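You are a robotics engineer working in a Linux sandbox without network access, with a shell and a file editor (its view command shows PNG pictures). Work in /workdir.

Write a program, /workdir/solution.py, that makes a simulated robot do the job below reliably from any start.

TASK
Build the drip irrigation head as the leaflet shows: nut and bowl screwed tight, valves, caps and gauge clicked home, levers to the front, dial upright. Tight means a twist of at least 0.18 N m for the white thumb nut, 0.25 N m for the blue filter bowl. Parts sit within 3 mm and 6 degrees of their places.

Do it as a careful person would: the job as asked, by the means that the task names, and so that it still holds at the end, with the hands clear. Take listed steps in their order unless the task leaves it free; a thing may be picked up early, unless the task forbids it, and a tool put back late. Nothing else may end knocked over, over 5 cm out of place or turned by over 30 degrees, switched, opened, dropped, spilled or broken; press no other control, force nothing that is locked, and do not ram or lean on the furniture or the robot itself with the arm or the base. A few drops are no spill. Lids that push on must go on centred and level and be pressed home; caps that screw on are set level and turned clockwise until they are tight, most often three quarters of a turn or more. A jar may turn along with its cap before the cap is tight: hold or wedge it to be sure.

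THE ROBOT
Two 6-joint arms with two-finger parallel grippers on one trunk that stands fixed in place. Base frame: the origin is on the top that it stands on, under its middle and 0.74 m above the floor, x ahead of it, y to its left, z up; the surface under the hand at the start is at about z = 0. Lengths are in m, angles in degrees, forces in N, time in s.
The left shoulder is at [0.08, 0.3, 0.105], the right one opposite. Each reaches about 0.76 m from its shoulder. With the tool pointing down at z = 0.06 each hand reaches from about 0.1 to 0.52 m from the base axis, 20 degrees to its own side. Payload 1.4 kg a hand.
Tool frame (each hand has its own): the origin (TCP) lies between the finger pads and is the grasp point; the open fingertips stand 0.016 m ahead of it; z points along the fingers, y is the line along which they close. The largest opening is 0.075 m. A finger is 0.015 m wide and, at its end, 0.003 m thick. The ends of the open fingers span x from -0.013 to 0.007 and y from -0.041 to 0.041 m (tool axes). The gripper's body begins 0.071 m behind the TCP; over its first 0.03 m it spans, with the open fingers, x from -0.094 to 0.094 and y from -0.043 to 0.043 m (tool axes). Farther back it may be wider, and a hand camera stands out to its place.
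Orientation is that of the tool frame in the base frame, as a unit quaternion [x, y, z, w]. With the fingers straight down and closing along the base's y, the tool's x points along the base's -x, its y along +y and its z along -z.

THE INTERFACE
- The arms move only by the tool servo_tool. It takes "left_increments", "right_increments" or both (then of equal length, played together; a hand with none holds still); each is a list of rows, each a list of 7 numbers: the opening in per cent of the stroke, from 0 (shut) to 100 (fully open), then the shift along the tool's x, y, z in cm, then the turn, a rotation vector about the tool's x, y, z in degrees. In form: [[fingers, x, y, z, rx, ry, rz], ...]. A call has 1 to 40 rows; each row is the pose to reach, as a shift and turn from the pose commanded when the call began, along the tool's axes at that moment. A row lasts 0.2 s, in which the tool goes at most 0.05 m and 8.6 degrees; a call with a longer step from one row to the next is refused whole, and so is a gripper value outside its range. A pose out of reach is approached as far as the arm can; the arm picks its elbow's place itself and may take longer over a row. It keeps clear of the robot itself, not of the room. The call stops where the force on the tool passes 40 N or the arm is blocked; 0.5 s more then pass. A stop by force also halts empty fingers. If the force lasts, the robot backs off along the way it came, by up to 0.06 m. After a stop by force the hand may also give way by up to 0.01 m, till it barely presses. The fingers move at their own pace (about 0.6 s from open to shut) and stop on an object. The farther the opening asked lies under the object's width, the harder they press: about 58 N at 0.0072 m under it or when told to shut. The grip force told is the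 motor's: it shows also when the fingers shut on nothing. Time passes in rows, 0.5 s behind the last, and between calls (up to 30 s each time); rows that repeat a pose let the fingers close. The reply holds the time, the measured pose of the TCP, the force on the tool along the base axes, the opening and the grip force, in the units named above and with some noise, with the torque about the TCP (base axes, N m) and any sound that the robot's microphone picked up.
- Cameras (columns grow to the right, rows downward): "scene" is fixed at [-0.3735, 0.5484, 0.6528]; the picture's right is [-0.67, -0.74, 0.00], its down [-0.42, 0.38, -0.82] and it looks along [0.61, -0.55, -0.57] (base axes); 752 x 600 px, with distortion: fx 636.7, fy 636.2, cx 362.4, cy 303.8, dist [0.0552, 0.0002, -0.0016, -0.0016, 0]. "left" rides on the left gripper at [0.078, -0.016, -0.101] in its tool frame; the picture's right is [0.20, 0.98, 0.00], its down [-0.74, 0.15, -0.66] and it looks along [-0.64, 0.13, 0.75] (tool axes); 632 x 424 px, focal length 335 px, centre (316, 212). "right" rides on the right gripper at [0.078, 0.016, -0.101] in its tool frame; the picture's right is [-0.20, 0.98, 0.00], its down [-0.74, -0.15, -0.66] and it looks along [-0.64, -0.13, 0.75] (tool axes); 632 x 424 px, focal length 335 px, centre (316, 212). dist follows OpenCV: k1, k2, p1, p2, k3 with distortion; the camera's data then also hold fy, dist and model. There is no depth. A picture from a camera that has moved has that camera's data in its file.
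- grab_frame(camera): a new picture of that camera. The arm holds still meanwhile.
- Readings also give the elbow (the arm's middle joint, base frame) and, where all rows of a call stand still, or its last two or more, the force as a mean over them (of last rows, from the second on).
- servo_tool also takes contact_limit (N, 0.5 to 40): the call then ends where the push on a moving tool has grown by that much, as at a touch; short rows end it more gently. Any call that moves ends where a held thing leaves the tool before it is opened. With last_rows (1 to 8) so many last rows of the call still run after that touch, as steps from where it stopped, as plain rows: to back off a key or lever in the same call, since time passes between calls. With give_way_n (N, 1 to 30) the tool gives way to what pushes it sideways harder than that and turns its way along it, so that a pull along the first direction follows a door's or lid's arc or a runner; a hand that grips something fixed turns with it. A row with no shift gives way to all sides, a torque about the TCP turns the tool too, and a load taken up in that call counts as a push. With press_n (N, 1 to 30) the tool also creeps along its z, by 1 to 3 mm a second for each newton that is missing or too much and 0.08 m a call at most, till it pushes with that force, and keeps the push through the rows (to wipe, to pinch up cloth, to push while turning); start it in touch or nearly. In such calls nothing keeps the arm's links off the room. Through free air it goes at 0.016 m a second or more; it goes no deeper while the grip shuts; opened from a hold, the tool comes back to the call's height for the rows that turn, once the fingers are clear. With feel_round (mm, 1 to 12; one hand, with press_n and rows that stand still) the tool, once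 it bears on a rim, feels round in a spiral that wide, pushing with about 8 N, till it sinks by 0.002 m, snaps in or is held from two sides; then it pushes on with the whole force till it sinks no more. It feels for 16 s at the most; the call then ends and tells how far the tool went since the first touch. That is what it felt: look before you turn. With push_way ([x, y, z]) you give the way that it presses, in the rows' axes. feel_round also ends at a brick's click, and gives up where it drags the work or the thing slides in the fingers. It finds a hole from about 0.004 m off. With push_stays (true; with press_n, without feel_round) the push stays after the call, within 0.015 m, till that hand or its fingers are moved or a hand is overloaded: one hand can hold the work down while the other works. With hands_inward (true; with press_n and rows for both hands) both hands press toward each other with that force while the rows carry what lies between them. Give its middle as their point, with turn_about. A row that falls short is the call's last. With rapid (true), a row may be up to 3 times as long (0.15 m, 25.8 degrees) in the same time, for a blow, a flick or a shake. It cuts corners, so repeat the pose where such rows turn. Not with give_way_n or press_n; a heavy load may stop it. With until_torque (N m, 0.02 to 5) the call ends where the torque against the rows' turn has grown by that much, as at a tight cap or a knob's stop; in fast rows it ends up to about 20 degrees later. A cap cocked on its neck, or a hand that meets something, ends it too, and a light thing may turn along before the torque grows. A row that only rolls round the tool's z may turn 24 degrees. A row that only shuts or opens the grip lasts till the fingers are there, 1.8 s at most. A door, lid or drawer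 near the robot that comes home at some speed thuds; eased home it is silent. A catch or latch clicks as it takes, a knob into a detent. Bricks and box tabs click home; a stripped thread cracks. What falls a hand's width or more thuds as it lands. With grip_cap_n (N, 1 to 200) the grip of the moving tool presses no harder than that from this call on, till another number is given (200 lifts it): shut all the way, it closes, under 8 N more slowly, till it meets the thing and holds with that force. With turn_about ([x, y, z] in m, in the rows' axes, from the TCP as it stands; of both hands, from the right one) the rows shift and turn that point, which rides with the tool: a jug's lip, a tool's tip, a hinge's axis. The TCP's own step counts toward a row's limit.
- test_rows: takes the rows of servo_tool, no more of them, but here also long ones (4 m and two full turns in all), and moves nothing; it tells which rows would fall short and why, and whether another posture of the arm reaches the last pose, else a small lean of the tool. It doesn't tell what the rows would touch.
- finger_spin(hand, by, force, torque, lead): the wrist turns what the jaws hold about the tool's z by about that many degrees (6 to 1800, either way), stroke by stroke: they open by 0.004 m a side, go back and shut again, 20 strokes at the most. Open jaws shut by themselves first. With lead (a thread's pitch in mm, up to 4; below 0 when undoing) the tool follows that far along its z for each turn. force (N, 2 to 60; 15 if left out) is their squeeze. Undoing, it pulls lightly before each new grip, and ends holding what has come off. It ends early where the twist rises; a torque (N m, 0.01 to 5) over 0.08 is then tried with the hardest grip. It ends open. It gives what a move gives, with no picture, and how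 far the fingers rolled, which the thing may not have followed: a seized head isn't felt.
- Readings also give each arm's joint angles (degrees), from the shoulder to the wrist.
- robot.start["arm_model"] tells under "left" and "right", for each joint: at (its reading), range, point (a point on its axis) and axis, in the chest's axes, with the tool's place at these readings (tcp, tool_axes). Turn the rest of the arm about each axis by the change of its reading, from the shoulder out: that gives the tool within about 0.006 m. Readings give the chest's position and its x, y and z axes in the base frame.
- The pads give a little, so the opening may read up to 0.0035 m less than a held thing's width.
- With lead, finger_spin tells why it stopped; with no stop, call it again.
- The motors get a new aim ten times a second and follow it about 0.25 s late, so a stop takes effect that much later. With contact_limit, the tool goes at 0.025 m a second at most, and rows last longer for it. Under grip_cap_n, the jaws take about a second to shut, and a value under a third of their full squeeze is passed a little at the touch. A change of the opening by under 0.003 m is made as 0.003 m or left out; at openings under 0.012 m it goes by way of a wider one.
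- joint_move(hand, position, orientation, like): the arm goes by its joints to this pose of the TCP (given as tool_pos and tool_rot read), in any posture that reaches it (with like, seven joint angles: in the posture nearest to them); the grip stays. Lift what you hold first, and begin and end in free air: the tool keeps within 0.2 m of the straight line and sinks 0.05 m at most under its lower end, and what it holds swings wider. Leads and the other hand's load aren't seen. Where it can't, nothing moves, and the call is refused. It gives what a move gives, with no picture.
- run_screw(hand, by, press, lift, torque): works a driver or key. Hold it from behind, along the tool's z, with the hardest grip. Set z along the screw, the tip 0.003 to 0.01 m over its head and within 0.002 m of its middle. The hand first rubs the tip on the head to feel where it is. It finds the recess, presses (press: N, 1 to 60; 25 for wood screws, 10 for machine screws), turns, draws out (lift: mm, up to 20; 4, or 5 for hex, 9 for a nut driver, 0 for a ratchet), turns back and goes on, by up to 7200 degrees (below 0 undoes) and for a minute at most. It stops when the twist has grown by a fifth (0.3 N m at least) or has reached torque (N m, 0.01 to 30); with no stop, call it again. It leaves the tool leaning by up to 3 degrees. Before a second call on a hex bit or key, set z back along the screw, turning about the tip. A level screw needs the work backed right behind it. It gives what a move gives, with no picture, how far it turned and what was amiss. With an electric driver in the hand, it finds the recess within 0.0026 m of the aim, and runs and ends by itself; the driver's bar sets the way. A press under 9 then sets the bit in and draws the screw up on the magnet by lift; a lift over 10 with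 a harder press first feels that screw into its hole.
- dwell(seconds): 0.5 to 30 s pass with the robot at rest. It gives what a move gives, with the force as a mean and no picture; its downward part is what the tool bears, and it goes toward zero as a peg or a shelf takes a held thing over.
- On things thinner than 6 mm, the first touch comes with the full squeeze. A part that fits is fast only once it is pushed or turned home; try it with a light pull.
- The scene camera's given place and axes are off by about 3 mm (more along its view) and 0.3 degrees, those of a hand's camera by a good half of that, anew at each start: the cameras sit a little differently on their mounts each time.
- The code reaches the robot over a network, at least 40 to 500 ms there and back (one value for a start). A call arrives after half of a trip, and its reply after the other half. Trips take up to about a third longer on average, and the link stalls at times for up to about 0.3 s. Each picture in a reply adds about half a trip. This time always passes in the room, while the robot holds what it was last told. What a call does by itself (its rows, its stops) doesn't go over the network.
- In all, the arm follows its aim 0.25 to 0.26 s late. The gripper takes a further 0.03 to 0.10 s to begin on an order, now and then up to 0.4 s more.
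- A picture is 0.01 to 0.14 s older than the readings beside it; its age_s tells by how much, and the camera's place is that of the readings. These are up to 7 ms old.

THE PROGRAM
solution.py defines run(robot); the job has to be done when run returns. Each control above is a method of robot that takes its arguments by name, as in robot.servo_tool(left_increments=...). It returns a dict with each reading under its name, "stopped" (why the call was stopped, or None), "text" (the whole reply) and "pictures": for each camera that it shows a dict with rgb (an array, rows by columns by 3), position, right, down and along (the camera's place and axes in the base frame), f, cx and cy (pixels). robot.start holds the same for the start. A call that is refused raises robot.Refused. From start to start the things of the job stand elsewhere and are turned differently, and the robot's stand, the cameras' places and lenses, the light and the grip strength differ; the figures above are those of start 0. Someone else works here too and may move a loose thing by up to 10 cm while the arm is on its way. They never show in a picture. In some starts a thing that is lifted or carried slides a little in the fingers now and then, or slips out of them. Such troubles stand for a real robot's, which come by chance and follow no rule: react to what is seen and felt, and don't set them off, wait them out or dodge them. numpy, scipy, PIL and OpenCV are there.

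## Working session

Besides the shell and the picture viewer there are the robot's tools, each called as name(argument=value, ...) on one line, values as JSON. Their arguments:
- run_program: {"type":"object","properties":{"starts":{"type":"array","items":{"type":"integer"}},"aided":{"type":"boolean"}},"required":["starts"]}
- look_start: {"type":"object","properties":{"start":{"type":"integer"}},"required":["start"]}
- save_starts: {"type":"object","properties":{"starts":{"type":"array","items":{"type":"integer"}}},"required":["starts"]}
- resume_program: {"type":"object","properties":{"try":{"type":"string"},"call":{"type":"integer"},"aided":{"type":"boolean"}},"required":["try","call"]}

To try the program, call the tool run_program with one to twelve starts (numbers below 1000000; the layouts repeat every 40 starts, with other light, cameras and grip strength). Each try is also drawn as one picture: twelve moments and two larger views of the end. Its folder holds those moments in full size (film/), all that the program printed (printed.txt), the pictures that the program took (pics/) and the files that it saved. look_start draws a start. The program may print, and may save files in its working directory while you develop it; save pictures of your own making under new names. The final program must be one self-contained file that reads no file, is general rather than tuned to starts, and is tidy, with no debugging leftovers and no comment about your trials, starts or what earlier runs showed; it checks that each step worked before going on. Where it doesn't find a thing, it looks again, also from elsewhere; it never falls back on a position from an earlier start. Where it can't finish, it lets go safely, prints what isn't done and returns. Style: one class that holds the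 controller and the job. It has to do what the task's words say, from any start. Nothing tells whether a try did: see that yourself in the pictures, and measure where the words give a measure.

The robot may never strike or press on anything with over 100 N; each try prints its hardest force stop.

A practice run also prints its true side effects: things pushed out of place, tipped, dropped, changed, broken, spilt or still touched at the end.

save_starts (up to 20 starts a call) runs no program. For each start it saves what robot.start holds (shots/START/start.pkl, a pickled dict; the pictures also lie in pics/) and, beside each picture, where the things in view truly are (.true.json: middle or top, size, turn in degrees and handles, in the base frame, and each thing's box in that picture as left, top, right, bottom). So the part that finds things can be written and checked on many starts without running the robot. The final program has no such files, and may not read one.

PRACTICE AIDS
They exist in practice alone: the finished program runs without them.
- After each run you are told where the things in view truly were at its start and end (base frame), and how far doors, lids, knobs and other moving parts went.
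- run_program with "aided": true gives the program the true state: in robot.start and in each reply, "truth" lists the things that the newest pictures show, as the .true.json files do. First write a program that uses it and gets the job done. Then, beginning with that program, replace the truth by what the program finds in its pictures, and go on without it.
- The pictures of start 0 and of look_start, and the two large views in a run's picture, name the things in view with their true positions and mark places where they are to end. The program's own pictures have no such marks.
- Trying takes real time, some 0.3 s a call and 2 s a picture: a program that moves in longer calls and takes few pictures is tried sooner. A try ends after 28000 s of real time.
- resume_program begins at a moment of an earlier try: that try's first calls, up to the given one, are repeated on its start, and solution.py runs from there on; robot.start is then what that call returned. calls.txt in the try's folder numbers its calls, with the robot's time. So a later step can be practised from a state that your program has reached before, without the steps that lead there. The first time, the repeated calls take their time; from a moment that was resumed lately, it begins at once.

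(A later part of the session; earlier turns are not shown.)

```bash
cd /workdir; cat src/50_plan.py; cat src/90_run.py
```

```text
    # ------------------------------------------------------------ choosing grasps and places

    def make_seats(self):
        """The parts' seats in the leaflet's order.

        Heights are those of a part's foot: where it is to end, where it rests before it is fastened, and where
        it passes the rims on its way down.
        """
        def add(kind, y, home, loose, rims, fastening=None, thread=None):
            def place(final):
                return make_place(kind, self.bench @ pose([0, y * MM, loose * MM]), np.array(rims) * MM, final,
                                  pushed=final and fastening == "push")

            self.seats.append(SimpleNamespace(kind=kind, pose=self.bench @ pose([0, y * MM, home * MM]), done=False,
                                              part=None, loose=place(False), final=place(True), fastening=fastening,
                                              thread=thread))

        add(RING, FILTER_Y, 50, 68, [80])
        for number in range(4):
            add(PACK, FILTER_Y, 72 + 14 * number, 72 + 14 * number, [138, 125])
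        add(NUT, FILTER_Y, 128, 135, [138], "screw", SimpleNamespace(pitch=1.2 * MM, grip=9 * MM, twist=0.18))
        add(BOWL, FILTER_Y, 56, 65, [143, 128, 72], "screw", SimpleNamespace(pitch=3 * MM, grip=57 * MM, twist=0.25))
        add(GAUGE, GAUGE_Y, 44, 46, [58], "push")
        add(CAP, FILTER_Y, 156, 158, [167], "push")
        for colour, y in SOCKET_Y.items():
            add(VALVES[colour], y, 44, 46, [58], "push")
        for y in SOCKET_Y.values():
            add(HEAD, y, 99, 101, [112], "push")

    def free_spots(self, part, reach=0.0):
        """Clear spots on the bench that suit the one arm, the other, or both."""
        points = apply(self.bench, lattice(*[np.arange(low + 0.12, high - 0.1, 0.025) for low, high in BENCH_TOP.T], [0]))
        solids = joined(self.fixed_solids(), self.loose_solids(but=part), self.leaflet, self.frame())
        room = np.minimum(distance_to(solids, points + 0.012 * Z, 0.1), distance_to(solids, points + 0.1 * Z, 0.12) - 0.015)
        strain = np.array([(length((points - arm.base)[:, :2]) - 0.29) ** 2 for arm in self.arms])
        spots = []
        for weights in ((1, 0), (0, 1), (1, 1)) * 2:
            best = np.argmin(weights @ strain - 0.6 * room)
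            if room[best] > 0.02 + max(part.kind.width / 2, reach):
                spots.append(points[best])
            room = np.where(length(points - points[best]) < 0.08, 0, room)
        return spots

    def spare_places(self, part, lying):
        """Places where the part can be put down, upright or lying, to be gripped anew."""
        kind = part.kind
        if kind is RING:
            return [] if lying else [make_place(kind, self.bench @ pose(RING_STAND + 0.002 * Z))]
        if lying:
            rest = next(rest for rest in kind.rests if abs(rest[2, 2]) < 0.1)
            return [make_place(kind, pose(spot, about(2, yaw)) @ rest) for spot in self.free_spots(part, 0.55 * kind.height)
                    for yaw in SPINS[::2]]
        if kind.racked:
            holes = apply(self.bench, RACK_HOLES)
            empty = distance_to(self.loose_solids(but=part), holes + 0.01 * Z) > 0.012
            return [make_place(kind, pose(hole), [0.022]) for hole in holes[empty]]
        return [make_place(kind, pose(spot)) for spot in self.free_spots(part)]

    def grasp_costs(self, arm, part, place, grasps):
        """What speaks against holding the part at that place, and just above it, by each of the grasps."""
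        kind, tools = part.kind, (place.pose @ grasps).reshape(-1, 4, 4)
        costs = np.full(len(tools), np.inf)
        lean = np.arccos(-tools[:, 2, 2].clip(-1, 1))
        chosen = np.nonzero((lean < (26 if place.pushed else 61) * DEG) & (np.abs(tools[:, 2, 1]) < 0.3))[0]
        stages = np.array([tools[chosen], shifted(tools[chosen], place.rise * Z)])
        near = room_in_joints(backward(arm.base, stages)).min(0) > -6 * DEG
        chosen, stages = chosen[near], stages[:, near]
        if len(chosen):
            solids = self.obstacles(arm, but=part, parked=True)
            if kind is RING:
                solids = solids[length((solids["centre"] - place.pose[:3, 3])[:, :2]) > 0.01]
            q = self.angles_for(arm, stages)
            spare = room_in_joints(q).min(0)
            rooms = self.rooms(arm, q, solids, min(kind.width + 0.012, STROKE), floor=-0.001)
            rooms = rooms.reshape(q.shape[:2] + (-1,)).min(0)
            rooms[:, FINGERTIP_BALLS:] -= 0.002
            cost = 2 * np.maximum(1 - spare / (7 * DEG), 0) ** 2 + 0.3 * (np.maximum(1 - rooms / 0.012, 0) ** 2).sum(1)
            cost += (lean[chosen] / ((14 if place.pushed else 40) * DEG)) ** 2 + (tools[chosen, 2, 1] / 0.15) ** 2
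            cost += 0.15 * (q[0, :, 5] / (90 * DEG)) ** 2 + (length(stages[0, :, :2, 3] - arm.base[:2]) / 0.45) ** 4
            for failed in self.failed:
                away = twist_between(failed, stages[0])
                cost += 3 * np.exp(-(length(away[:, :3]) / 0.025) ** 2 - (length(away[:, 3:]) / (20 * DEG)) ** 2)
            if kind is RING and place.final:
                outward = unit((place.pose[:3, 3] - arm.base) * [1, 1, 0])
                cost += 1 + (stages[0, :, :3, 3] - place.pose[:3, 3]) @ outward / 0.026
            costs[chosen] = np.where((spare > 1.0 * DEG) & (rooms.min(1) > 0), cost, np.inf)
        return costs.reshape(grasps.shape[:-2])

    def turn_away(self, arm, tools, settled):
        """What it costs to bring the hand round to those poses; more so once it has had its look."""
        turned = length(twist_between(self.tool_of(arm), tools.reshape(-1, 4, 4))[:, 3:]).reshape(tools.shape[:-2])
        if arm is not self.busy:
            return 0 * turned + (3 if settled else 0.8)
        return np.minimum(turned / (30 * DEG), 3) if settled else 0.1 * turned

    def plan(self, part, seat, settled=False):
        """The arm and the grasp with which the part's cheapest way to its seat begins.

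        Each of the places that it may pass through gets the cost from there on, for each turn of the part.
        """
        kind = part.kind
        grasps, own = self.grasps[kind.name]
        here = make_place(kind, part.pose)
        first = np.array([self.grasp_costs(arm, part, here, grasps) + own + self.turn_away(arm, part.pose @ grasps, settled)
                          for arm in self.arms])
        places = [seat.final]
        if kind is RING and length(part.pose[:3, 3] - apply(self.bench, RING_STAND)) > 0.007:
            places = []
        tables, total, to_go = [], first + np.inf, None
        for lying in (None, False, True) if np.isfinite(first.min()) else ():
            if lying is not None:
                places = places + self.spare_places(part, lying)
            tables += [[self.grasp_costs(arm, part, place, grasps) for arm in self.arms] for place in places[len(tables):]]
            if not places:
                continue
            turned = np.stack([np.roll(tables, -spin, 2) for spin in range(len(SPINS))], 1)
            barred = np.array([place.barred for place in places])
            final = np.array([[place.final] for place in places])
            to_go = barred + np.where(final, 0, 9 if kind is RING else np.inf)
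            for _ in range(4):
                onward = (turned + to_go[..., None, None, None]).min((0, 1))
                again = barred + 4 + (turned + own + onward).min((2, 3, 4))
                to_go = np.where(final, to_go, np.minimum(to_go, again))
            if kind is GAUGE and not part.turn_known:
                onward = (turned + np.where(final, np.inf, to_go)[..., None, None, None]).min((0, 1))
            total = first + onward
            if total.min() < first.min() + (9 if lying is None else 15):
                break
        side, spin, tilt = np.unravel_index(total.argmin(), total.shape)
        return SimpleNamespace(cost=total.min(), arm=self.arms[side], grasp=grasps[spin, tilt], places=places, to_go=to_go)

    def choose_place(self, arm, places, to_go, settled):
        """The best place for the load as it sits in the fingers, and the pose that it is to rest at."""
        grasps = pose(axes=about(2, SPINS)) @ inverse(arm.load.grasp)
        costs = to_go + [self.grasp_costs(arm, arm.load, place, grasps) + self.turn_away(arm, place.pose @ grasps, settled)
                         for place in places]
        if arm.load.kind is GAUGE and not arm.load.turn_known:
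            costs[[place.final for place in places]] = np.inf
        if not np.isfinite(costs.min()):
            raise Trouble("the %s cannot be put in its place as it is held" % arm.load.kind.name)
        number, spin = np.unravel_index(costs.argmin(), costs.shape)
        return places[number], places[number].pose @ pose(axes=about(2, SPINS[spin]))


def run(robot):
    Assembler(robot).build()
```

```bash
cd /workdir; cat src/60_do.py
```

```text
    # ------------------------------------------------------------ taking hold and letting go

    def choose_part(self, seat):
        """The part that is on its way to the seat already, or else the one that is easiest to get there."""
        def candidates():
            return [part for part in self.loose_parts(seat.kind) if part.quality > 0.9]

        if any(part is seat.part for part in self.loose_parts(seat.kind)):
            return seat.part
        if not self.search(candidates, self.last_seen):
            raise Trouble("no %s is to be seen" % seat.kind.name)
        return min(candidates(), key=lambda part: self.plan(part, seat).cost)

    def reach_for(self, part, seat):
        """Brings a hand over the part for a close look, and returns the plan that holds after it."""
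        plan = self.plan(part, seat)
        for _ in range(4):
            if not np.isfinite(plan.cost):
                self.forget(part)
                raise Trouble("the %s cannot be gripped where it lies" % seat.kind.name)
            arm, tool = plan.arm, part.pose @ plan.grasp
            self.take_over(arm)
            self.trying = tool
            self.travel(arm, self.leaning(arm, drawn_back(tool), PADS), opening_for(part.kind, plan.grasp))
            part.quality = min(part.quality, 1.0)
            self.take_stock(self.look(arm), part.pose[:3, 3])
            print("  seen %s q %.1f turn_known %s" % (part.kind.name, part.quality, part.turn_known), self.versus(part.kind, part.pose))  # dev
            if part.kind is not seat.kind or part.quality <= 1.0:
                self.forget(part)
                raise Trouble("the %s is not where it was seen" % seat.kind.name)
            if part.kind.turns and part.pose[2, 2] > 0.9:
                self.search(lambda: part.turn_known, part.pose[:3, 3], 4)
            plan = self.plan(part, seat, settled=True)
            change = twist_between(drawn_back(part.pose @ plan.grasp), self.tool_of(arm))
            print("  plan %s %.1f lean %.0f change" % (plan.arm.name, plan.cost, angle_between((part.pose @ plan.grasp)[:3, 2], -Z) / DEG), change / UNITS)  # dev
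            if np.isfinite(plan.cost) and plan.arm is arm and length(change[:3]) < 0.02 and length(change[3:]) < 40 * DEG:
                return plan
        raise Trouble("the %s does not stay in view" % seat.kind.name)

    def pick_up(self, part, plan):
        """Grips the part as planned and lifts it."""
        arm, kind, tool = plan.arm, part.kind, part.pose @ plan.grasp
        arm.opening, self.trying = opening_for(kind, plan.grasp), tool
        place = apply(tool, PADS)
        if kind is RING and part.pose[2, 3] < 0.006:
            place -= 0.004 * Z
        self.approach(arm, tool, PADS, 0.01 if kind is RING else 0.018, 1.0 * MM)
        for _ in range(3):
            self.sink(arm, PADS, place - 0.002 * Z * (kind is RING), touching=False)
            if apply(self.tool_of(arm), PADS)[2] < place[2] + 0.002:
                break
        self.trim(arm, PADS, place, 1.5 * MM)
        print("  at grasp", twist_between(tool, self.tool_of(arm)) / UNITS)  # dev
        if apply(self.tool_of(arm), PADS)[2] > place[2] + 0.004:
            raise Trouble("the fingers stand on something at the %s" % kind.name)
        self.squeeze(arm, span_of(kind, plan.grasp), kind.squeeze, kind.name)
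        tool = self.tool_of(arm)
        if kind is RING:
            tool = shifted(tool, (place - apply(tool, PADS))[2] * Z)
        self.forget(part)
        part.grasp = part.gripped = centred(kind, inverse(tool) @ part.pose)
        part.gap, part.plan, part.troubles, arm.load = arm.gap, plan, 0, part
        self.glide(arm, shifted(tool, 0.03 * Z))

    def squeeze(self, arm, span, force, name):
        self.set_fingers(arm, 0, rows=5, grip_cap_n=force)
        if not max(span - 0.005, span / 3) < arm.gap < span + 0.003:
            raise Trouble("the fingers did not close on the %s (gap %.0f mm)" % (name, arm.gap / MM))

    def check_load(self, arm):
        """Looks how the load sits in the fingers: as it was gripped, unless it has clearly slid."""
        view, load = self.look(arm), arm.load
        tool = self.tool_of(arm)
        others = joined(self.fixed_solids(), self.loose_solids(), view.robot, self.leaflet)

        def fitted(grasp, shift, pitch, search):
            guess = tool @ grasp
            doubt = spread_at(spread([shift * MM, 0.5 * MM, shift * MM], np.array([0.5, pitch, 0.5]) * DEG),
                              tool @ pose(PADS), guess[:3, 3])
            doubt[3:, 3:] += np.outer(guess[:3, 2], guess[:3, 2]) * (4 * DEG * load.kind.lever) ** 2
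            return fit_model(view, load.kind.shape, guess, doubt, others, search)

        fit = fitted(load.gripped, 0.8, 1.2, 0)
        slid = max((fitted(motion(PADS, np.r_[0, 0, 0, 0, pitch * DEG, 0]) @ load.gripped, 4, 6, 20)
                    for pitch in ((0,) if fit.score > 0.6 else (0, -10, 10, -22, 22))), key=lambda fit: fit.score)
        print("  load %.2f %.1f" % (fit.score, fit.surprise), twist_between(load.gripped, inverse(tool) @ fit.pose) / UNITS, "slid %.2f" % slid.score, twist_between(load.gripped, inverse(tool) @ slid.pose) / UNITS, self.versus(load.kind, fit.pose))  # dev
        if slid.score > max(fit.score + 0.1, 0.35):
            fit, load.gripped = slid, inverse(tool) @ slid.pose
        if fit.score > 0.3:
            turned = read_turn(view, load.kind, fit.pose)
            load.grasp = inverse(tool) @ (fit.pose if turned is None else turned)
            load.turn_known |= turned is not None
            load.gripped = turned_like(load.gripped, load.grasp)

    def let_go(self, arm):
        """Opens the fingers and draws the hand back to where it has the part in view."""
        self.relax(arm)
        part, arm.load = arm.load, None
        part.pose, part.quality = self.tool_of(arm) @ part.grasp, 1.0
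        self.parts.append(part)
        self.set_fingers(arm, opening_for(part.kind, inverse(part.grasp)) - 0.002, rows=3)
        self.draw_back(arm)

    def draw_back(self, arm):
        tool = self.tool_of(arm)
        path = self.line_to(arm, shifted(tool, 0.02 * Z), PADS)
        self.follow(arm, path + self.line_to(arm, drawn_back(tool), PADS, shifted(tool, 0.02 * Z)), 0.4, 2, touching=True)

    # ------------------------------------------------------------ bringing a part to a place

    def holding_at(self, arm, target, height=None):
        """The tool's pose with the load at the target, or with its foot at that height over it."""
        return shifted(target, 0 if height is None else (height - target[2, 3]) * Z) @ inverse(arm.load.grasp)

    def foot_of(self, arm):
        return (self.tool_of(arm) @ arm.load.grasp)[:3, 3]

    def carry(self, arm):
        """Carries the load over the best place for it, and returns the place and the pose to rest at."""
        plan = arm.load.plan
        place, target = self.choose_place(arm, plan.places, plan.to_go, False)
        for _ in range(3):
            self.trying = self.holding_at(arm, target)
            height = 0.158 if place.final and place.kind is RING else target[2, 3] + place.rise + 0.006
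            self.travel(arm, self.leaning(arm, self.holding_at(arm, target, height), arm.load.grasp[:3, 3]))
            self.check_load(arm)
            before, (place, target) = target, self.choose_place(arm, plan.places, plan.to_go, True)
            if length(target[:3, 3] - before[:3, 3]) < 0.002 and angle_between(self.trying[:3, 0], self.holding_at(arm, target)[:3, 0]) < 20 * DEG:
                return place, target
        raise Trouble("the %s does not sit still in the fingers" % arm.load.kind.name)

    def pass_rim(self, arm, target, rim, bottom, narrow):
        """Lowers the load's foot past a rim; where it stands on the rim, it lifts it and tries round about."""
        entry, depth = max(rim - 0.004, bottom), max(rim - 0.014, bottom - 0.002 * narrow)
        for offset in SEEK:
            aim = shifted(target, offset)
            self.approach(arm, self.holding_at(arm, aim, entry), arm.load.grasp[:3, 3], rim + 0.004 - entry,
                          (0.6 if narrow else 1.5) * MM)
            if narrow or offset.any():
                self.check_load(arm)
                self.trim(arm, arm.load.grasp[:3, 3], aim[:3, 3], 0.4 * MM)
            foot, goal = arm.load.grasp[:3, 3], self.holding_at(arm, aim, entry)
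            print("  over rim %.0f" % (rim / MM), twist_between(target, self.tool_of(arm) @ arm.load.grasp) / UNITS)  # dev
            free = arm.push
            self.sink(arm, foot, apply(goal, foot), self.line_to(arm, self.holding_at(arm, aim, depth), foot, goal))
            rest = arm.aim
            for force in (0, 3, 8) if narrow else (0, 3):
                if force:
                    self.press(arm, rest, foot, force)
                print("  sunk", force, twist_between(target, self.tool_of(arm) @ arm.load.grasp) / UNITS, arm.push - free, self.versus(arm.load.kind, target))  # dev
                if self.foot_of(arm)[2] + FLEX * max(arm.push - free, 0) < max(rim - 0.004, (rim + bottom) / 2):
                    return
            self.glide(arm, self.holding_at(arm, aim, rim + 0.007), foot, touching=True)
        raise Trouble("the %s does not go in" % arm.load.kind.name)

    def set_down(self, arm, place, target):
        """Lowers the load until it rests at the target."""
        height = target[2, 3]
        for rim, following in zip(place.rims, place.rims[1:] + [None]):
            self.pass_rim(arm, target, rim, height if following is None else following + 0.005, following is None)
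        if place.pushed:
            return self.push_home(arm)
        foot = arm.load.grasp[:3, 3]
        if not place.rims:
            self.approach(arm, self.holding_at(arm, target), foot, 0.008, 1.5 * MM)
            self.sink(arm, foot, target[:3, 3] - 0.003 * Z)
        for press in (0.002, 0.006, 0.012):
            print("  down", twist_between(target, self.tool_of(arm) @ arm.load.grasp) / UNITS, arm.push, self.versus(arm.load.kind, target))  # dev
            if self.foot_of(arm)[2] < height + 0.0015:
                return
            self.glide(arm, self.holding_at(arm, target, height - press), foot, touching=True)
        if self.foot_of(arm)[2] > height + 0.004:
            raise Trouble("the %s does not come down to its place" % arm.load.kind.name)

    def push_home(self, arm):
        """Pushes the load down, ever harder, until it clicks."""
        rest = arm.aim
        for force in range(8, 45, 4):
            if self.snaps or self.press(arm, rest, arm.load.grasp[:3, 3], force)["stopped"]:
                break
        print("  pushed", force, arm.force, self.foot_of(arm) / MM, self.versus(arm.load.kind, self.tool_of(arm) @ arm.load.grasp))  # dev
        self.drive(arm, [rest], 0.25)
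        if not self.snaps:
            raise Trouble("the %s did not click home" % arm.load.kind.name)

    def hook_ring(self, arm, target):
        """Leads the ring down the spindle, hooks one side over the neck and lays it level round it."""
        low = -self.holding_at(arm, target)[:3, 0]

        def goal(height, shift, tilt):
            return self.holding_at(arm, nudged(target, np.r_[shift * MM * low, tilt * DEG * np.cross(Z, low)]), height * MM)

        self.glide(arm, goal(90, 3, 8), arm.load.grasp[:3, 3])
        self.check_load(arm)
        self.approach(arm, goal(74, 3, 8), arm.load.grasp[:3, 3], 0.005, 0.6 * MM)
        self.check_load(arm)
        foot = arm.load.grasp[:3, 3]
        self.trim(arm, foot, apply(goal(79, 3, 8), foot), 0.5 * MM)
        for step in ((68, 3, 8), (66, -3, 7), (64, -4, 0), (64, 0, 0)):
            self.glide(arm, goal(*step), foot, touching=True)
            print("  hook", step, twist_between(target, self.tool_of(arm) @ arm.load.grasp) / UNITS, arm.force, self.versus(RING, target))  # dev
        if self.foot_of(arm)[2] > target[2, 3] + 0.003:
            raise Trouble("the ring does not go over the neck")

    def drop_ring(self, arm, target):
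        """Opens the fingers a little and rolls the hand away from the spindle, so that the ring slides down."""
        self.relax(arm)
        part, arm.load = arm.load, None
        part.pose, part.quality = target, 1.0
        self.parts.append(part)
        tool = self.tool_of(arm)
        tips = np.array([0, 0, 0.0133])
        axis = np.cross(Z, unit((tool[:3, 3] - target[:3, 3]) * [1, 1, 0]))
        self.set_fingers(arm, 0.013, rows=3)
        print("  opened", twist_between(tool, self.tool_of(arm)) / UNITS, self.versus(RING, target))  # dev
        self.glide(arm, motion(apply(tool, tips), np.r_[0, 0, 0, 8 * DEG * axis]) @ tool, tips, touching=True)
        print("  rolled", twist_between(tool, self.tool_of(arm)) / UNITS, self.versus(RING, target))  # dev
        self.draw_back(arm)

    # ------------------------------------------------------------ screwing

    def best_stroke(self, part, seat):
        """The arm that can turn the part farthest at a time, and its tool poses along that stroke."""
        tilts = np.array([0, 8, -8, 16, -16, 24, -24]) * DEG
        grasps = pose(seat.thread.grip * Z, about(2, -SPINS)[:, None] @ about(1, np.pi - tilts)) @ pose(-PADS)
        place = make_place(part.kind, seat.loose.pose)
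        place.rise, strokes = -0.005, []
        for arm in self.arms:
            costs = self.grasp_costs(arm, part, place, grasps)
            for first, tilt in np.argwhere(np.isfinite(costs)):
                spins = np.roll(np.arange(len(SPINS)), -first)
                spins = spins[:np.argmin(np.isfinite(costs[spins, tilt]))]
                merit = len(spins) - 0.25 * costs[spins, tilt].sum() - abs(tilts[tilt]) / (5 * DEG)
                if len(spins) > 3:
                    strokes.append((merit, arm, place.pose @ grasps[spins, tilt]))
        if not strokes:
            raise Trouble("neither hand can turn the %s" % part.kind.name)
        return max(strokes, key=lambda stroke: stroke[0])[1:]

    def withstands(self, arm, tool, axis, twist):
        """Turns the gripped part on in small steps, and tells whether it holds out against that twist."""
        held = 0
        for angle in np.arange(3, 25, 3) * DEG:
            self.follow(arm, [self.angles_for(arm, motion(axis, np.r_[0, 0, -0.003, -angle * Z]) @ tool)], 0.3, 2, True)
            print("  firm %.0f" % (angle / DEG), arm.twist, twist_between(tool, self.tool_of(arm)) / UNITS)  # dev
            held += arm.twist > twist
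            if held == 2 or arm.twist > 1.3 * twist:
                return True
        return False

    def screw_tight(self, part, seat):
        """Turns the part clockwise, stroke by stroke, until it takes clearly more twist than it has to hold."""
        kind, thread = part.kind, seat.thread
        arm, tools = self.best_stroke(part, seat)
        at = door = int(np.abs(self.angles_for(arm, tools)[:, 5]).argmin())
        travel, step = seat.loose.pose[2, 3] - seat.pose[2, 3], thread.pitch / len(SPINS)
        sunk = np.clip(seat.loose.pose[2, 3] - part.pose[2, 3], 0, travel)
        opening, self.trying = min(kind.width + 0.015, STROKE), tools[door]
        self.take_over(arm)
        self.travel(arm, self.leaning(arm, shifted(tools[door], (kind.height - thread.grip + 0.02) * Z), PADS), opening)
        self.look(arm)
        self.glide(arm, shifted(tools[door], -sunk * Z))
        print("  stroke", arm.name, len(tools), door, "lean %.0f" % (angle_between(tools[0, :3, 2], -Z) / DEG))  # dev
        twists, firm, tight = [], False, False
        for _ in range(int((travel + 3 * thread.pitch) / step / (len(tools) - 1)) + 4):
            stroke = shifted(tools, -min(sunk, travel) * Z)
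            self.follow(arm, self.angles_for(arm, stroke[at::-1]), hold=2)
            self.trim(arm, PADS, apply(stroke[0], PADS), 1.2 * MM)
            self.squeeze(arm, kind.width, np.interp((sunk - travel) / thread.pitch, (1, 3), (30, 58)) if firm else 22, kind.name)
            running = np.clip(np.median(twists), 0.04, 0.14) if twists else 0.1
            tight = firm and self.withstands(arm, self.tool_of(arm), seat.pose[:3, 3], running + 1.5 * thread.twist)
            if not tight:
                pace = 1.0 if sunk + len(tools) * step < travel - 0.2 * thread.pitch else 0.55
                path = self.angles_for(arm, shifted(stroke[1 + firm:], -0.004 * Z))
                stopped = self.follow(arm, path, pace, 2, True, until_torque=0.16)["stopped"]
                twists.append(arm.twist)
            at = int(length(twist_between(self.tool_of(arm), stroke)[:, 3:]).argmin())
            sunk += at * step
            print("  stroke at %d sunk %.1f" % (at, sunk / MM), arm.twist, twist_between(stroke[at], self.tool_of(arm)) / UNITS, self.versus(kind, seat.pose))  # dev
            arm.opening = opening
            self.relax(arm, 3)
            if tight:
                break
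            firm = bool(stopped) or twists[-1] > running + 0.12 or sunk > travel + 0.7 * thread.pitch
        self.follow(arm, self.angles_for(arm, stroke[np.linspace(at, door, abs(at - door) + 1, dtype=int)]), hold=2)
        self.glide(arm, shifted(stroke[door], max(kind.height - thread.grip + 0.02, 0.05) * Z))
        part.pose = seat.pose
        if not tight:
            raise Trouble("the %s does not come tight" % kind.name)

    # ------------------------------------------------------------ the job

    def inspect(self, arm, part, seat):
        """Looks whether the part sits at its seat, and if so ticks the seat off."""
        view, kind = self.look(arm), part.kind
        home = turned_like(seat.pose, part.pose)
        others = joined(self.fixed_solids(), self.loose_solids(but=part), view.robot, self.leaflet)
        doubt = spread(np.array([0.5, 0.5, 3]) * MM, np.array([2, 2, 5 if kind.lever else 0.01]) * DEG)
        fit = max((fit_model(view, kind.shape, shifted(home, rise * Z), doubt, others) for rise in (0, 0.004, 0.008)),
                  key=lambda fit: fit.score)
        turned = read_turn(view, kind, fit.pose)
        found = fit.pose if turned is None else turned
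        miss = twist_between(seat.pose, found)
        print("  inspect %s score %.2f n %d" % (kind.name, fit.score, fit.count), miss / UNITS, turned is not None, self.versus(kind, seat.pose))  # dev
        if fit.score < 0.35 or length(miss[:3]) > 0.003:
            self.take_stock(view, seat.pose[:3, 3])
            raise Trouble("the %s does not sit right" % kind.name)
        part.pose, part.fitted, seat.done = turned_like(seat.pose, found), True, True

    def advance(self, seat):
        """Takes a part one move nearer to being fitted at the seat."""
        arm = self.busy
        if arm.load is None:
            part = seat.part = self.choose_part(seat)
            if seat.thread and length((part.pose - seat.pose)[:2, 3]) < 0.004:
                self.screw_tight(part, seat)
                return self.inspect(self.busy, part, seat)
            self.pick_up(part, self.reach_for(part, seat))
            arm = self.busy
        self.deliver(arm, seat)

    def deliver(self, arm, seat):
        """Brings the load to its next place, and checks it there if that is its seat."""
        part = arm.load
        place, target = self.carry(arm)
        print("  to", "final" if place.final else "spare", target[:3, 3] / MM, "lean %.0f" % (angle_between(self.holding_at(arm, target)[:3, 2], -Z) / DEG))  # dev
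        self.snaps = 0
        if place.final and part.kind is RING:
            self.hook_ring(arm, target)
            self.drop_ring(arm, target)
        else:
            self.set_down(arm, place, target)
            self.let_go(arm)
            part.pose = target
        if place.final and not seat.thread:
            self.inspect(arm, part, seat)

    def send_aside(self, part):
        """Changes the plan for a held part, so that it is put down next."""
        places = self.spare_places(part, False) + self.spare_places(part, True)
        to_go = [place.barred + 3 * (abs(place.pose[2, 2]) < 0.5) for place in places]
        part.plan = SimpleNamespace(places=places, to_go=np.array(to_go))

    def back_off(self):
        """After a trouble, lifts the hand clear and notes its pose as one to avoid."""
        arm = self.busy
        if self.trying is not None:
            self.failed.append(self.trying)
        self.trying = None
        if arm.load is not None:
            arm.load.troubles += 1
            if arm.load.troubles > 1:
                self.send_aside(arm.load)
        elif arm.opening < 0.001:
            self.set_fingers(arm, max(arm.gap + 0.012, 0.02))
        if self.tool_of(arm)[2, 3] < 0.22:
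            self.draw_back(arm)

    def persist(self, step, done, troubles):
        """Repeats the step until done() holds, backing off after each trouble; tells whether it came to that."""
        pending = None
        for _ in range(troubles + 12):
            try:
                if pending is not None:
                    pending = None
                    self.back_off()
                if done() or not troubles:
                    break
                step()
            except Trouble as trouble:
                print("Trouble: %s." % trouble)
                pending, troubles = trouble, max(troubles - 1, 0)
        return done()

    def fill(self, seat):
        self.failed, self.last_seen = [], None
        if not self.persist(lambda: self.advance(seat), lambda: seat.done, 10):
            raise Trouble("the %s could not be fitted" % seat.kind.name)

    def prepare(self):
        self.find_bench()
        self.make_seats()
        for arm in self.arms:
            self.find_errors(arm)
        self.search(self.all_found)

    def clear_away(self):
        """Puts down what a hand still holds, and parks both arms."""
        def step():
            arm = self.busy
            if arm.load is not None:
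                self.send_aside(arm.load)
                self.deliver(arm, None)
            self.take_over(self.other(arm))
            self.take_over(arm)

        def parked():
            return all(arm.load is None and np.abs(arm.q - parked_posture(arm)).max() <= 5 * DEG for arm in self.arms)

        self.persist(step, parked, 4)

    def build(self):
        try:
            self.prepare()
            for seat in self.seats:
                self.fill(seat)
        except Trouble as trouble:
            print("Stopped: %s." % trouble)
        self.clear_away()
        left = [seat.kind.name for seat in self.seats if not seat.done] if self.seats else ["all parts"]
        print("Not fitted: %s." % ", ".join(left) if left else "The head is built.")
```

```bash
cd /workdir; sed -n 275,298p src/40_job.py; cat src/10_models.py; cat dev/x_dev.py dev/e13.py; cat dev/x_starts.py
```

```text
    def approach(self, arm, goal, point, height, within):
        """Brings the tool's point that high over its place at the goal, all joints taking a short run-up."""
        place = apply(goal, point) + height * Z
        q = self.with_elbow_still(arm, self.angles_for(arm, goal), point, place)
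        before = self.angles_for(arm, shifted(self.tool_of(arm, q), 0.008 * Z))
        run_up = np.where(q >= before, 1, -1) * np.maximum(np.abs(q - before), RUN_UP)
        run_up[[0, 4, 5]] = np.where(np.abs(q - before) < RUN_UP / 2, RUN_UP, run_up)[[0, 4, 5]]
        path = self.line_to(arm, self.tool_of(arm, q - run_up), point)[:-1] + [q - run_up, q - 0.5 * run_up, q]
        if self.follow(arm, path, 0.5, hold=2)["stopped"]:
            raise Trouble("the %s hand ran into something" % arm.name)
        self.trim(arm, point, place, within)

    def sink(self, arm, point, place, then=(), touching=True):
        """Lowers the tool's point to the place with the elbow still, and goes on through the postures then."""
        now = apply(self.tool_of(arm), point)
        path = [self.with_elbow_still(arm, arm.q, point, now + share * (place - now)) for share in (0.5, 1)]
        return self.follow(arm, path + list(then), 0.25, 2, touching)

    def trim(self, arm, point, place, within):
        """Moves the tool's point sideways over the place, by the two joints that run smoothly enough for that."""
        for _ in range(4):
            now = apply(self.tool_of(arm), point)
            self.robot.note("miss", miss=place - now)  # dev

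# ---------------------------------------------------------------- shapes (in mm)

COLOURS = {"bench": (185, 172, 140), "orange": (225, 128, 48), "rubber": (165, 62, 45), "wood": (180, 132, 80),
           "grey": (82, 82, 85), "black": (45, 44, 44), "white": (215, 210, 200), "steel": (150, 150, 155),
           "red": (185, 50, 45), "blue": (48, 88, 175), "yellow": (205, 165, 45), "green": (42, 122, 55),
           "bowl": (75, 120, 175), "brass": (170, 135, 60)}
SOLID = np.dtype([("centre", float, 3), ("axes", float, (3, 3)), ("half", float, 3), ("round", bool),
                  ("bore", float), ("colour", float, 3), ("shiny", bool), ("traced", bool)])


def rod(span, radius, colour, at=(0, 0), bore=0.0, axis=2, traced=True):
    """A cylinder along an axis; at holds its place along the two axes that follow."""
    axes = np.roll(np.eye(3), (axis + 1) % 3, 0)
    centre = axes @ [at[0], at[1], np.mean(span)] * MM
    half = np.array([radius, radius, (span[1] - span[0]) / 2]) * MM
    return np.array([(centre, axes, half, True, bore * MM, COLOURS[colour], colour == "steel", traced)], SOLID)


def block(xs, ys, zs, colour, traced=True):
    spans = np.array([xs, ys, zs], float) * MM
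    half = np.abs(spans[:, 1] - spans[:, 0]) / 2
    return np.array([(spans.mean(1), np.eye(3), half, False, 0, COLOURS[colour], colour == "steel", traced)], SOLID)


def joined(*shapes):
    return np.concatenate(shapes) if shapes else np.zeros(0, SOLID)


def placed(shape, p):
    result = shape.copy()
    result["centre"] = apply(p, shape["centre"])
    result["axes"] = p[:3, :3] @ shape["axes"]
    return result



def beam(start, end, radius, colour="black"):
    """A cylinder between two points that are given in metres."""
    way = unit(end - start)
    across = unit(np.cross(way, [0.6, 0.48, 0.64]))
    shape = rod((0, length(end - start) / MM), radius, colour, traced=False)
    return placed(shape, pose(start, np.c_[across, np.cross(way, across), way]))


def distance_to(solids, points, limit=0.09):
    """Distance from each point to the nearest solid, told exactly up to the limit."""
    result = np.full(len(points), limit)
    if not len(points):
        return result
    extent = np.einsum("nij,nj->ni", np.abs(solids["axes"]), solids["half"]) + limit
    low, high = solids["centre"] - extent, solids["centre"] + extent
    x, y, z = np.ascontiguousarray(points.T)
    for k in np.nonzero(((low < points.max(0)) & (high > points.min(0))).all(1))[0]:
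        near = np.nonzero((z < high[k, 2]) & (x > low[k, 0]) & (x < high[k, 0]) & (y > low[k, 1]) & (y < high[k, 1]))[0]
        local = np.abs((points[near] - solids["centre"][k]) @ solids["axes"][k])
        if solids["round"][k]:
            local[:, 0], local[:, 1] = np.hypot(local[:, 0], local[:, 1]), 0
        beyond = local - solids["half"][k]
        result[near] = np.minimum(result[near], length(np.maximum(beyond, 0)) + np.minimum(beyond.max(1), 0))
    return result


# The manifold's middle is the origin of the fixtures, and the middle of its foot that of a part.
FILTER_Y, GAUGE_Y = 135, 50
SOCKET_Y = {"red": -20, "blue": -72, "yellow": -124, "green": -176}
RACK_HOLES = np.array([[130, y, 8] for y in (-45, -125, -190, -255, -320)]) * MM
RING_STAND = np.array([-20, 290, 12]) * MM
BENCH_TOP = np.array([[-360, -585], [500, 585]]) * MM
FIXTURES = joined(
    block((-44.2, 44.2), (-219.5, 219.5), (0, 7.1), "steel"),
    rod((-196.8, 190.7), 14, "grey", (24, 0), axis=1),
    rod((190.7, 215.1), 16.2, "blue", (24, 0), axis=1),
    rod((-212.9, -196.8), 16.1, "grey", (24, 0), axis=1),
    rod((7.1, 48.4), 31.9, "grey", (0, FILTER_Y)),
    rod((48.4, 70), 24.4, "grey", (0, FILTER_Y)),
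    rod((70, 124.5), 7.7, "black", (0, FILTER_Y)),
    rod((124.5, 137.3), 3.8, "black", (0, FILTER_Y)),
    rod((30, 56.6), 12, "grey", (0, GAUGE_Y), 6.5),
    *[rod((30, 41.4), 12, "grey", (0, y)) for y in SOCKET_Y.values()],
    *[rod((41.4, 57), 12.3, colour, (0, y), 6.5) for colour, y in SOCKET_Y.items()],
    *[block((13.2 * side, 23 * side), (y - 5, y + 5), (7.1, 28.8), "black") for side in (-1, 1) for y in (87, -46, -150)],
    block((114, 146), (-340.3, -19.7), (0, 21.3), "wood"),
    block((118.6, 141.4), (-19.7, 1.2), (0, 2.8), "steel"),
    block((118.6, 141.4), (-361.2, -340.3), (0, 2.8), "steel"),
    rod((0, 10.6), 27, "wood", (-20, 290)),
    rod((10.6, 15.9), 21.2, "wood", (-20, 290)),
    block((-31.4, -8.6), (242.5, 337.5), (0, 2.8), "steel"))


def lowest_point(shape):
    """Height of the shape's lowest point."""
    slope = np.abs(shape["axes"][:, 2]) * shape["half"]
    reach = np.where(shape["round"], length(slope[:, :2]) + slope[:, 2], slope.sum(1))
    return (shape["centre"][:, 2] - reach).min()


def part_kind(name, colour, shape, height, width, grip, free, rests, turns=0, squeeze=200, rolls=(0,), racked=False):
    """A kind of part, known by its colour.

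    It is gripped across its width at the height grip, and the fingertips may go where its height lies within
    free. It rests on the bench at the tilts given and looks the same in so many turns about its axis (0 for any).
    """
    resting = []
    for tilt in rests:
        for roll in rolls if tilt % 180 else (0,):
            p = pose(axes=about(1, tilt * DEG) @ about(2, roll * DEG)) @ pose([0, 0, -height / 2 * MM])
            resting.append(shifted(p, -lowest_point(placed(shape, p)) * Z))
    return SimpleNamespace(name=name, colour=colour, shape=shape, height=height * MM, width=width * MM, grip=grip * MM,
                           free=np.array(free) * MM, rests=resting, turns=turns, squeeze=squeeze, racked=racked,
                           lever=len(rolls) > 1, middle=np.array([0, 0, height / 2]) * MM)


def valve_kind(colour):
    shape = joined(rod((0, 14.2), 6.1, "black"), rod((14.2, 39.4), 11.1, "black"), rod((39.4, 54.9), 11.2, colour),
                   rod((54.9, 66.3), 5.6, "black"), rod((-17.1, -5), 7.5, colour, (0, 26.3), axis=0),
                   block((-26.1, -17.1), (-2.1, 2.1), (16.3, 37.8), colour))
    return part_kind(colour + " valve", colour, shape, 68, 23, 47, (39, 90), (90, 0), turns=1,
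                     rolls=(-100, 0, 100), racked=True)


RING = part_kind("ring", "rubber", rod((0, 5.5), 29.4, "rubber", bore=24.9), 6, 4.5, 4, (-3, 6), (0,))
PACK = part_kind("pack", "orange", rod((0, 13.2), 20.8, "orange", bore=8.4), 14, 42, 8, (0, 14), (0, 90), squeeze=20)
NUT = part_kind("nut", "white", rod((0, 14), 18, "white", bore=3.9), 15, 36, 8, (0, 15), (0, 90), squeeze=35)
CAP = part_kind("cap", "white", joined(rod((0, 11), 11.4, "white", bore=6.5), rod((11, 16.5), 11.4, "white")),
                18, 23, 9, (0, 18), (0, 90, 180))
BOWL = part_kind("bowl", "bowl", joined(rod((0, 22.3), 29.2, "black", bore=25), rod((22.3, 94.6), 28.2, "bowl"),
                                        rod((94.6, 97.1), 28.2, "black"), rod((97.1, 109.4), 6.7, "black")),
                 111, 57, 66, (0, 111), (0, 90.7))
GAUGE = part_kind("gauge", "black", joined(rod((0, 13.2), 6.2, "brass"), rod((13.2, 27.2), 9, "brass"),
                                           rod((27.2, 43.4), 23.6, "black"), rod((43.4, 43.8), 21.7, "white")),
                  44, 48, 35, (14, 44), (0, 57, 90, 180), turns=1, racked=True)
HEAD = part_kind("head", "black", joined(rod((0, 13), 12.6, "black", bore=6.5), rod((13, 20.8), 12.6, "black"),
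                                         *[rod((20.8, 31), 1.7, "black", (x, y)) for x in (-5.5, 5.5) for y in (-5.5, 5.5)]),
                 32, 26, 11, (0, 32), (0, 90, 180), turns=4)
VALVES = {colour: valve_kind(colour) for colour in SOCKET_Y}
KINDS = (BOWL, *VALVES.values(), RING, PACK, GAUGE, HEAD, NUT, CAP)

MAST = joined(rod((0, 50), 52, "steel", traced=False), rod((50, 100), 40, "black", traced=False),
              beam(np.array([0, 0, 0.07]), np.array([-0.3, 0, 0.75]), 30))
ARM_FOOT = joined(rod((0, 150), 46, "black", (8, 0), traced=False), block((-42, 42), (-104, 104), (0, 8), "black", False))
FOOT_GUARD = block((-45, 45), (-110, 110), (0, 60), "black", False)
HAND = joined(block((-95, 10), (-70, 70), (-100, -55), "black", False), block((-45, 10), (-55, 55), (-55, 18), "black", False),
              rod((-170, -100), 42, "black", (-44, 0), traced=False), block((10, 102), (-38, 38), (-126, -84), "black", False))

LEAFLET_LEAN = pose(axes=about(1, 28 * DEG))
LEAFLET = joined(placed(block((-3, 12), (-213, 213), (0, 302), "white", False), LEAFLET_LEAN),
                 block((120, 195), (-213, 213), (0, 215), "white", False),
                 block((5, 195), (-213, 213), (0, 10), "white", False))
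LEAFLET_PRINT = (" .+...++.........+...       ",
                 " ...  ...... ..  ....       ",
                 ".     ..    ...    ++     ..",
                 "                            ",
                 "          +                 ",
                 " ##++.    +                 ",
                 "   ..+. .+#..  .+..    +.   ",
                 "      ....++++   .. .  .. . ",
                 ".    .++  .+.... ....     # ",
                 " ..                         ",
                 " ..      .     + .+.  . ... ",
                 " +.      ...  .#+... +#++.. ",
                 " ..+++. .#+..    ..+   ..+. ",
                 "     ..  ...+.......        ",
                 "    #         .. .          ",
                 "   .#  .      ............. ",
                 "   ##++++++   +####+####### ",
                 "  .########   +############ ",
                 "     ..+###+  ............  ",
                 "... ........................")
KIND_OF={'ring':RING,'pack':PACK,'nut':NUT,'cap':CAP,'bowl':BOWL,'gauge':GAUGE,'head':HEAD}
def kind_of(t):
    w=t['name'].split(); return VALVES[w[0]] if w[-1]=='valve' else KIND_OF.get(w[-1])
def true_origin(A):
    c=[t for t in A.robot.start['truth'] if 'ring' in t['name']][0]['centre']; return np.array([c[0]+0.02,c[1]-0.29,0])
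def versus(A,kind,p):
    if not A.truth or not A.robot.start.get('truth'): return ''
    c=[t for t in A.truth if kind_of(t) is kind]
    if not c: return '| -'
    mid=apply(pose(true_origin(A))@inverse(A.bench)@p,kind.middle+[-0.008*kind.lever,0,0])
    t=min(c,key=lambda t:length(mid-t['centre']))
    return '| T d=%s yaw %.0f tilt %.0f z %.0f'%(((t['centre']-mid)/MM).round(0),t['yaw'],t['tilt'],t['foot_top_z'][0]/MM)
def clock(A): return [r['t'] for n,k,r in A.robot.log if 't' in r][-1]
def go(robot):
    import time; t0=time.process_time(); w0=time.time()
    A=Assembler(robot)
    class Out(Exception): pass
    read=A.read
    def capped(reply):
        if reply.get('t',0)>CAP_T: raise Out()
        return read(reply)
    A.read=capped
    try:
        A.prepare(); print('prepared',clock(A),[p.kind.name for p in A.parts])
        for seat in A.seats:
            print('==',seat.kind.name,'t %.0f cpu %.0f wall %.0f'%(clock(A),time.process_time()-t0,time.time()-w0))
            t1=clock(A); A.failed,A.last_seen=[],None
            if not A.persist(lambda:A.advance(seat),lambda:seat.done or clock(A)-t1>(520 if seat.thread else 330),5) or not seat.done:
                print('GAVE UP',seat.kind.name); A.clear_away()
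                if seat.kind in (NUT,BOWL) or A.busy.load is not None: break
                seat.done=True
            robot.save()
        print('== end t %.0f cpu %.0f wall %.0f'%(clock(A),time.process_time()-t0,time.time()-w0))
        A.clear_away()
    except Out: print('OUT OF TIME')
    except Exception:
        import traceback; print('CRASH',traceback.format_exc())
CAP_T=1900
STARTS={(np.float64(-0.37), np.float64(0.55), np.float64(0.65)): 0, (np.float64(-0.24), np.float64(0.68), np.float64(1.22)): 1, (np.float64(-0.14), np.float64(0.85), np.float64(1.08)): 2, (np.float64(-0.35), np.float64(-1.31), np.float64(1.12)): 3, (np.float64(-0.03), np.float64(-1.08), np.float64(0.97)): 4, (np.float64(-0.69), np.float64(-1.19), np.float64(0.75)): 5, (np.float64(-0.7), np.float64(-1.16), np.float64(1.22)): 6, (np.float64(0.11), np.float64(-0.28), np.float64(1.14)): 7, (np.float64(-0.22), np.float64(-1.07), np.float64(1.49)): 8, (np.float64(0.07), np.float64(-1.24), np.float64(0.85)): 9, (np.float64(-0.01), np.float64(-0.88), np.float64(0.71)): 10, (np.float64(-0.18), np.float64(0.85), np.float64(1.09)): 11, (np.float64(-0.12), np.float64(-0.29), np.float64(0.93)): 12, (np.float64(-0.57), np.float64(0.86), np.float64(1.06)): 13, (np.float64(-0.01), np.float64(-0.48), np.float64(1.12)): 14, (np.float64(-0.4), np.float64(1.37), np.float64(0.65)): 15, (np.float64(-0.09), np.float64(0.03), np.float64(0.64)): 16, (np.float64(-0.34), np.float64(0.61), np.float64(0.7)): 17, (np.float64(-0.56), np.float64(-0.85), np.float64(1.43)): 18, (np.float64(-0.38), np.float64(-0.55), np.float64(1.07)): 19, (np.float64(-0.25), np.float64(-0.34), np.float64(0.91)): 20, (np.float64(0.12), np.float64(0.08), np.float64(1.12)): 21, (np.float64(-0.19), np.float64(0.64), np.float64(0.78)): 22, (np.float64(-0.01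), np.float64(0.77), np.float64(1.22)): 23, (np.float64(-0.17), np.float64(-0.33), np.float64(0.93)): 24, (np.float64(-0.26), np.float64(-0.82), np.float64(0.45)): 25, (np.float64(-0.09), np.float64(-0.08), np.float64(1.48)): 26, (np.float64(-0.23), np.float64(1.32), np.float64(0.44)): 27, (np.float64(-0.54), np.float64(-1.24), np.float64(1.14)): 28, (np.float64(-0.19), np.float64(-1.27), np.float64(0.51)): 29, (np.float64(-0.3), np.float64(-0.36), np.float64(0.89)): 30, (np.float64(-0.67), np.float64(-1.07), np.float64(1.14)): 31, (np.float64(0.07), np.float64(0.45), np.float64(0.9)): 32, (np.float64(-0.38), np.float64(0.73), np.float64(1.22)): 33, (np.float64(-0.06), np.float64(0.36), np.float64(0.96)): 34, (np.float64(-0.13), np.float64(0.42), np.float64(0.86)): 35, (np.float64(-0.57), np.float64(1.21), np.float64(1.06)): 36, (np.float64(-0.19), np.float64(-1.0), np.float64(1.13)): 37, (np.float64(-0.25), np.float64(-0.85), np.float64(1.05)): 38, (np.float64(-0.08), np.float64(-0.98), np.float64(1.43)): 39}
def start_no(robot):
    p=np.array(robot.start["pictures"]["scene"]["position"]); return STARTS[min(STARTS,key=lambda k:length(p-k))]
```

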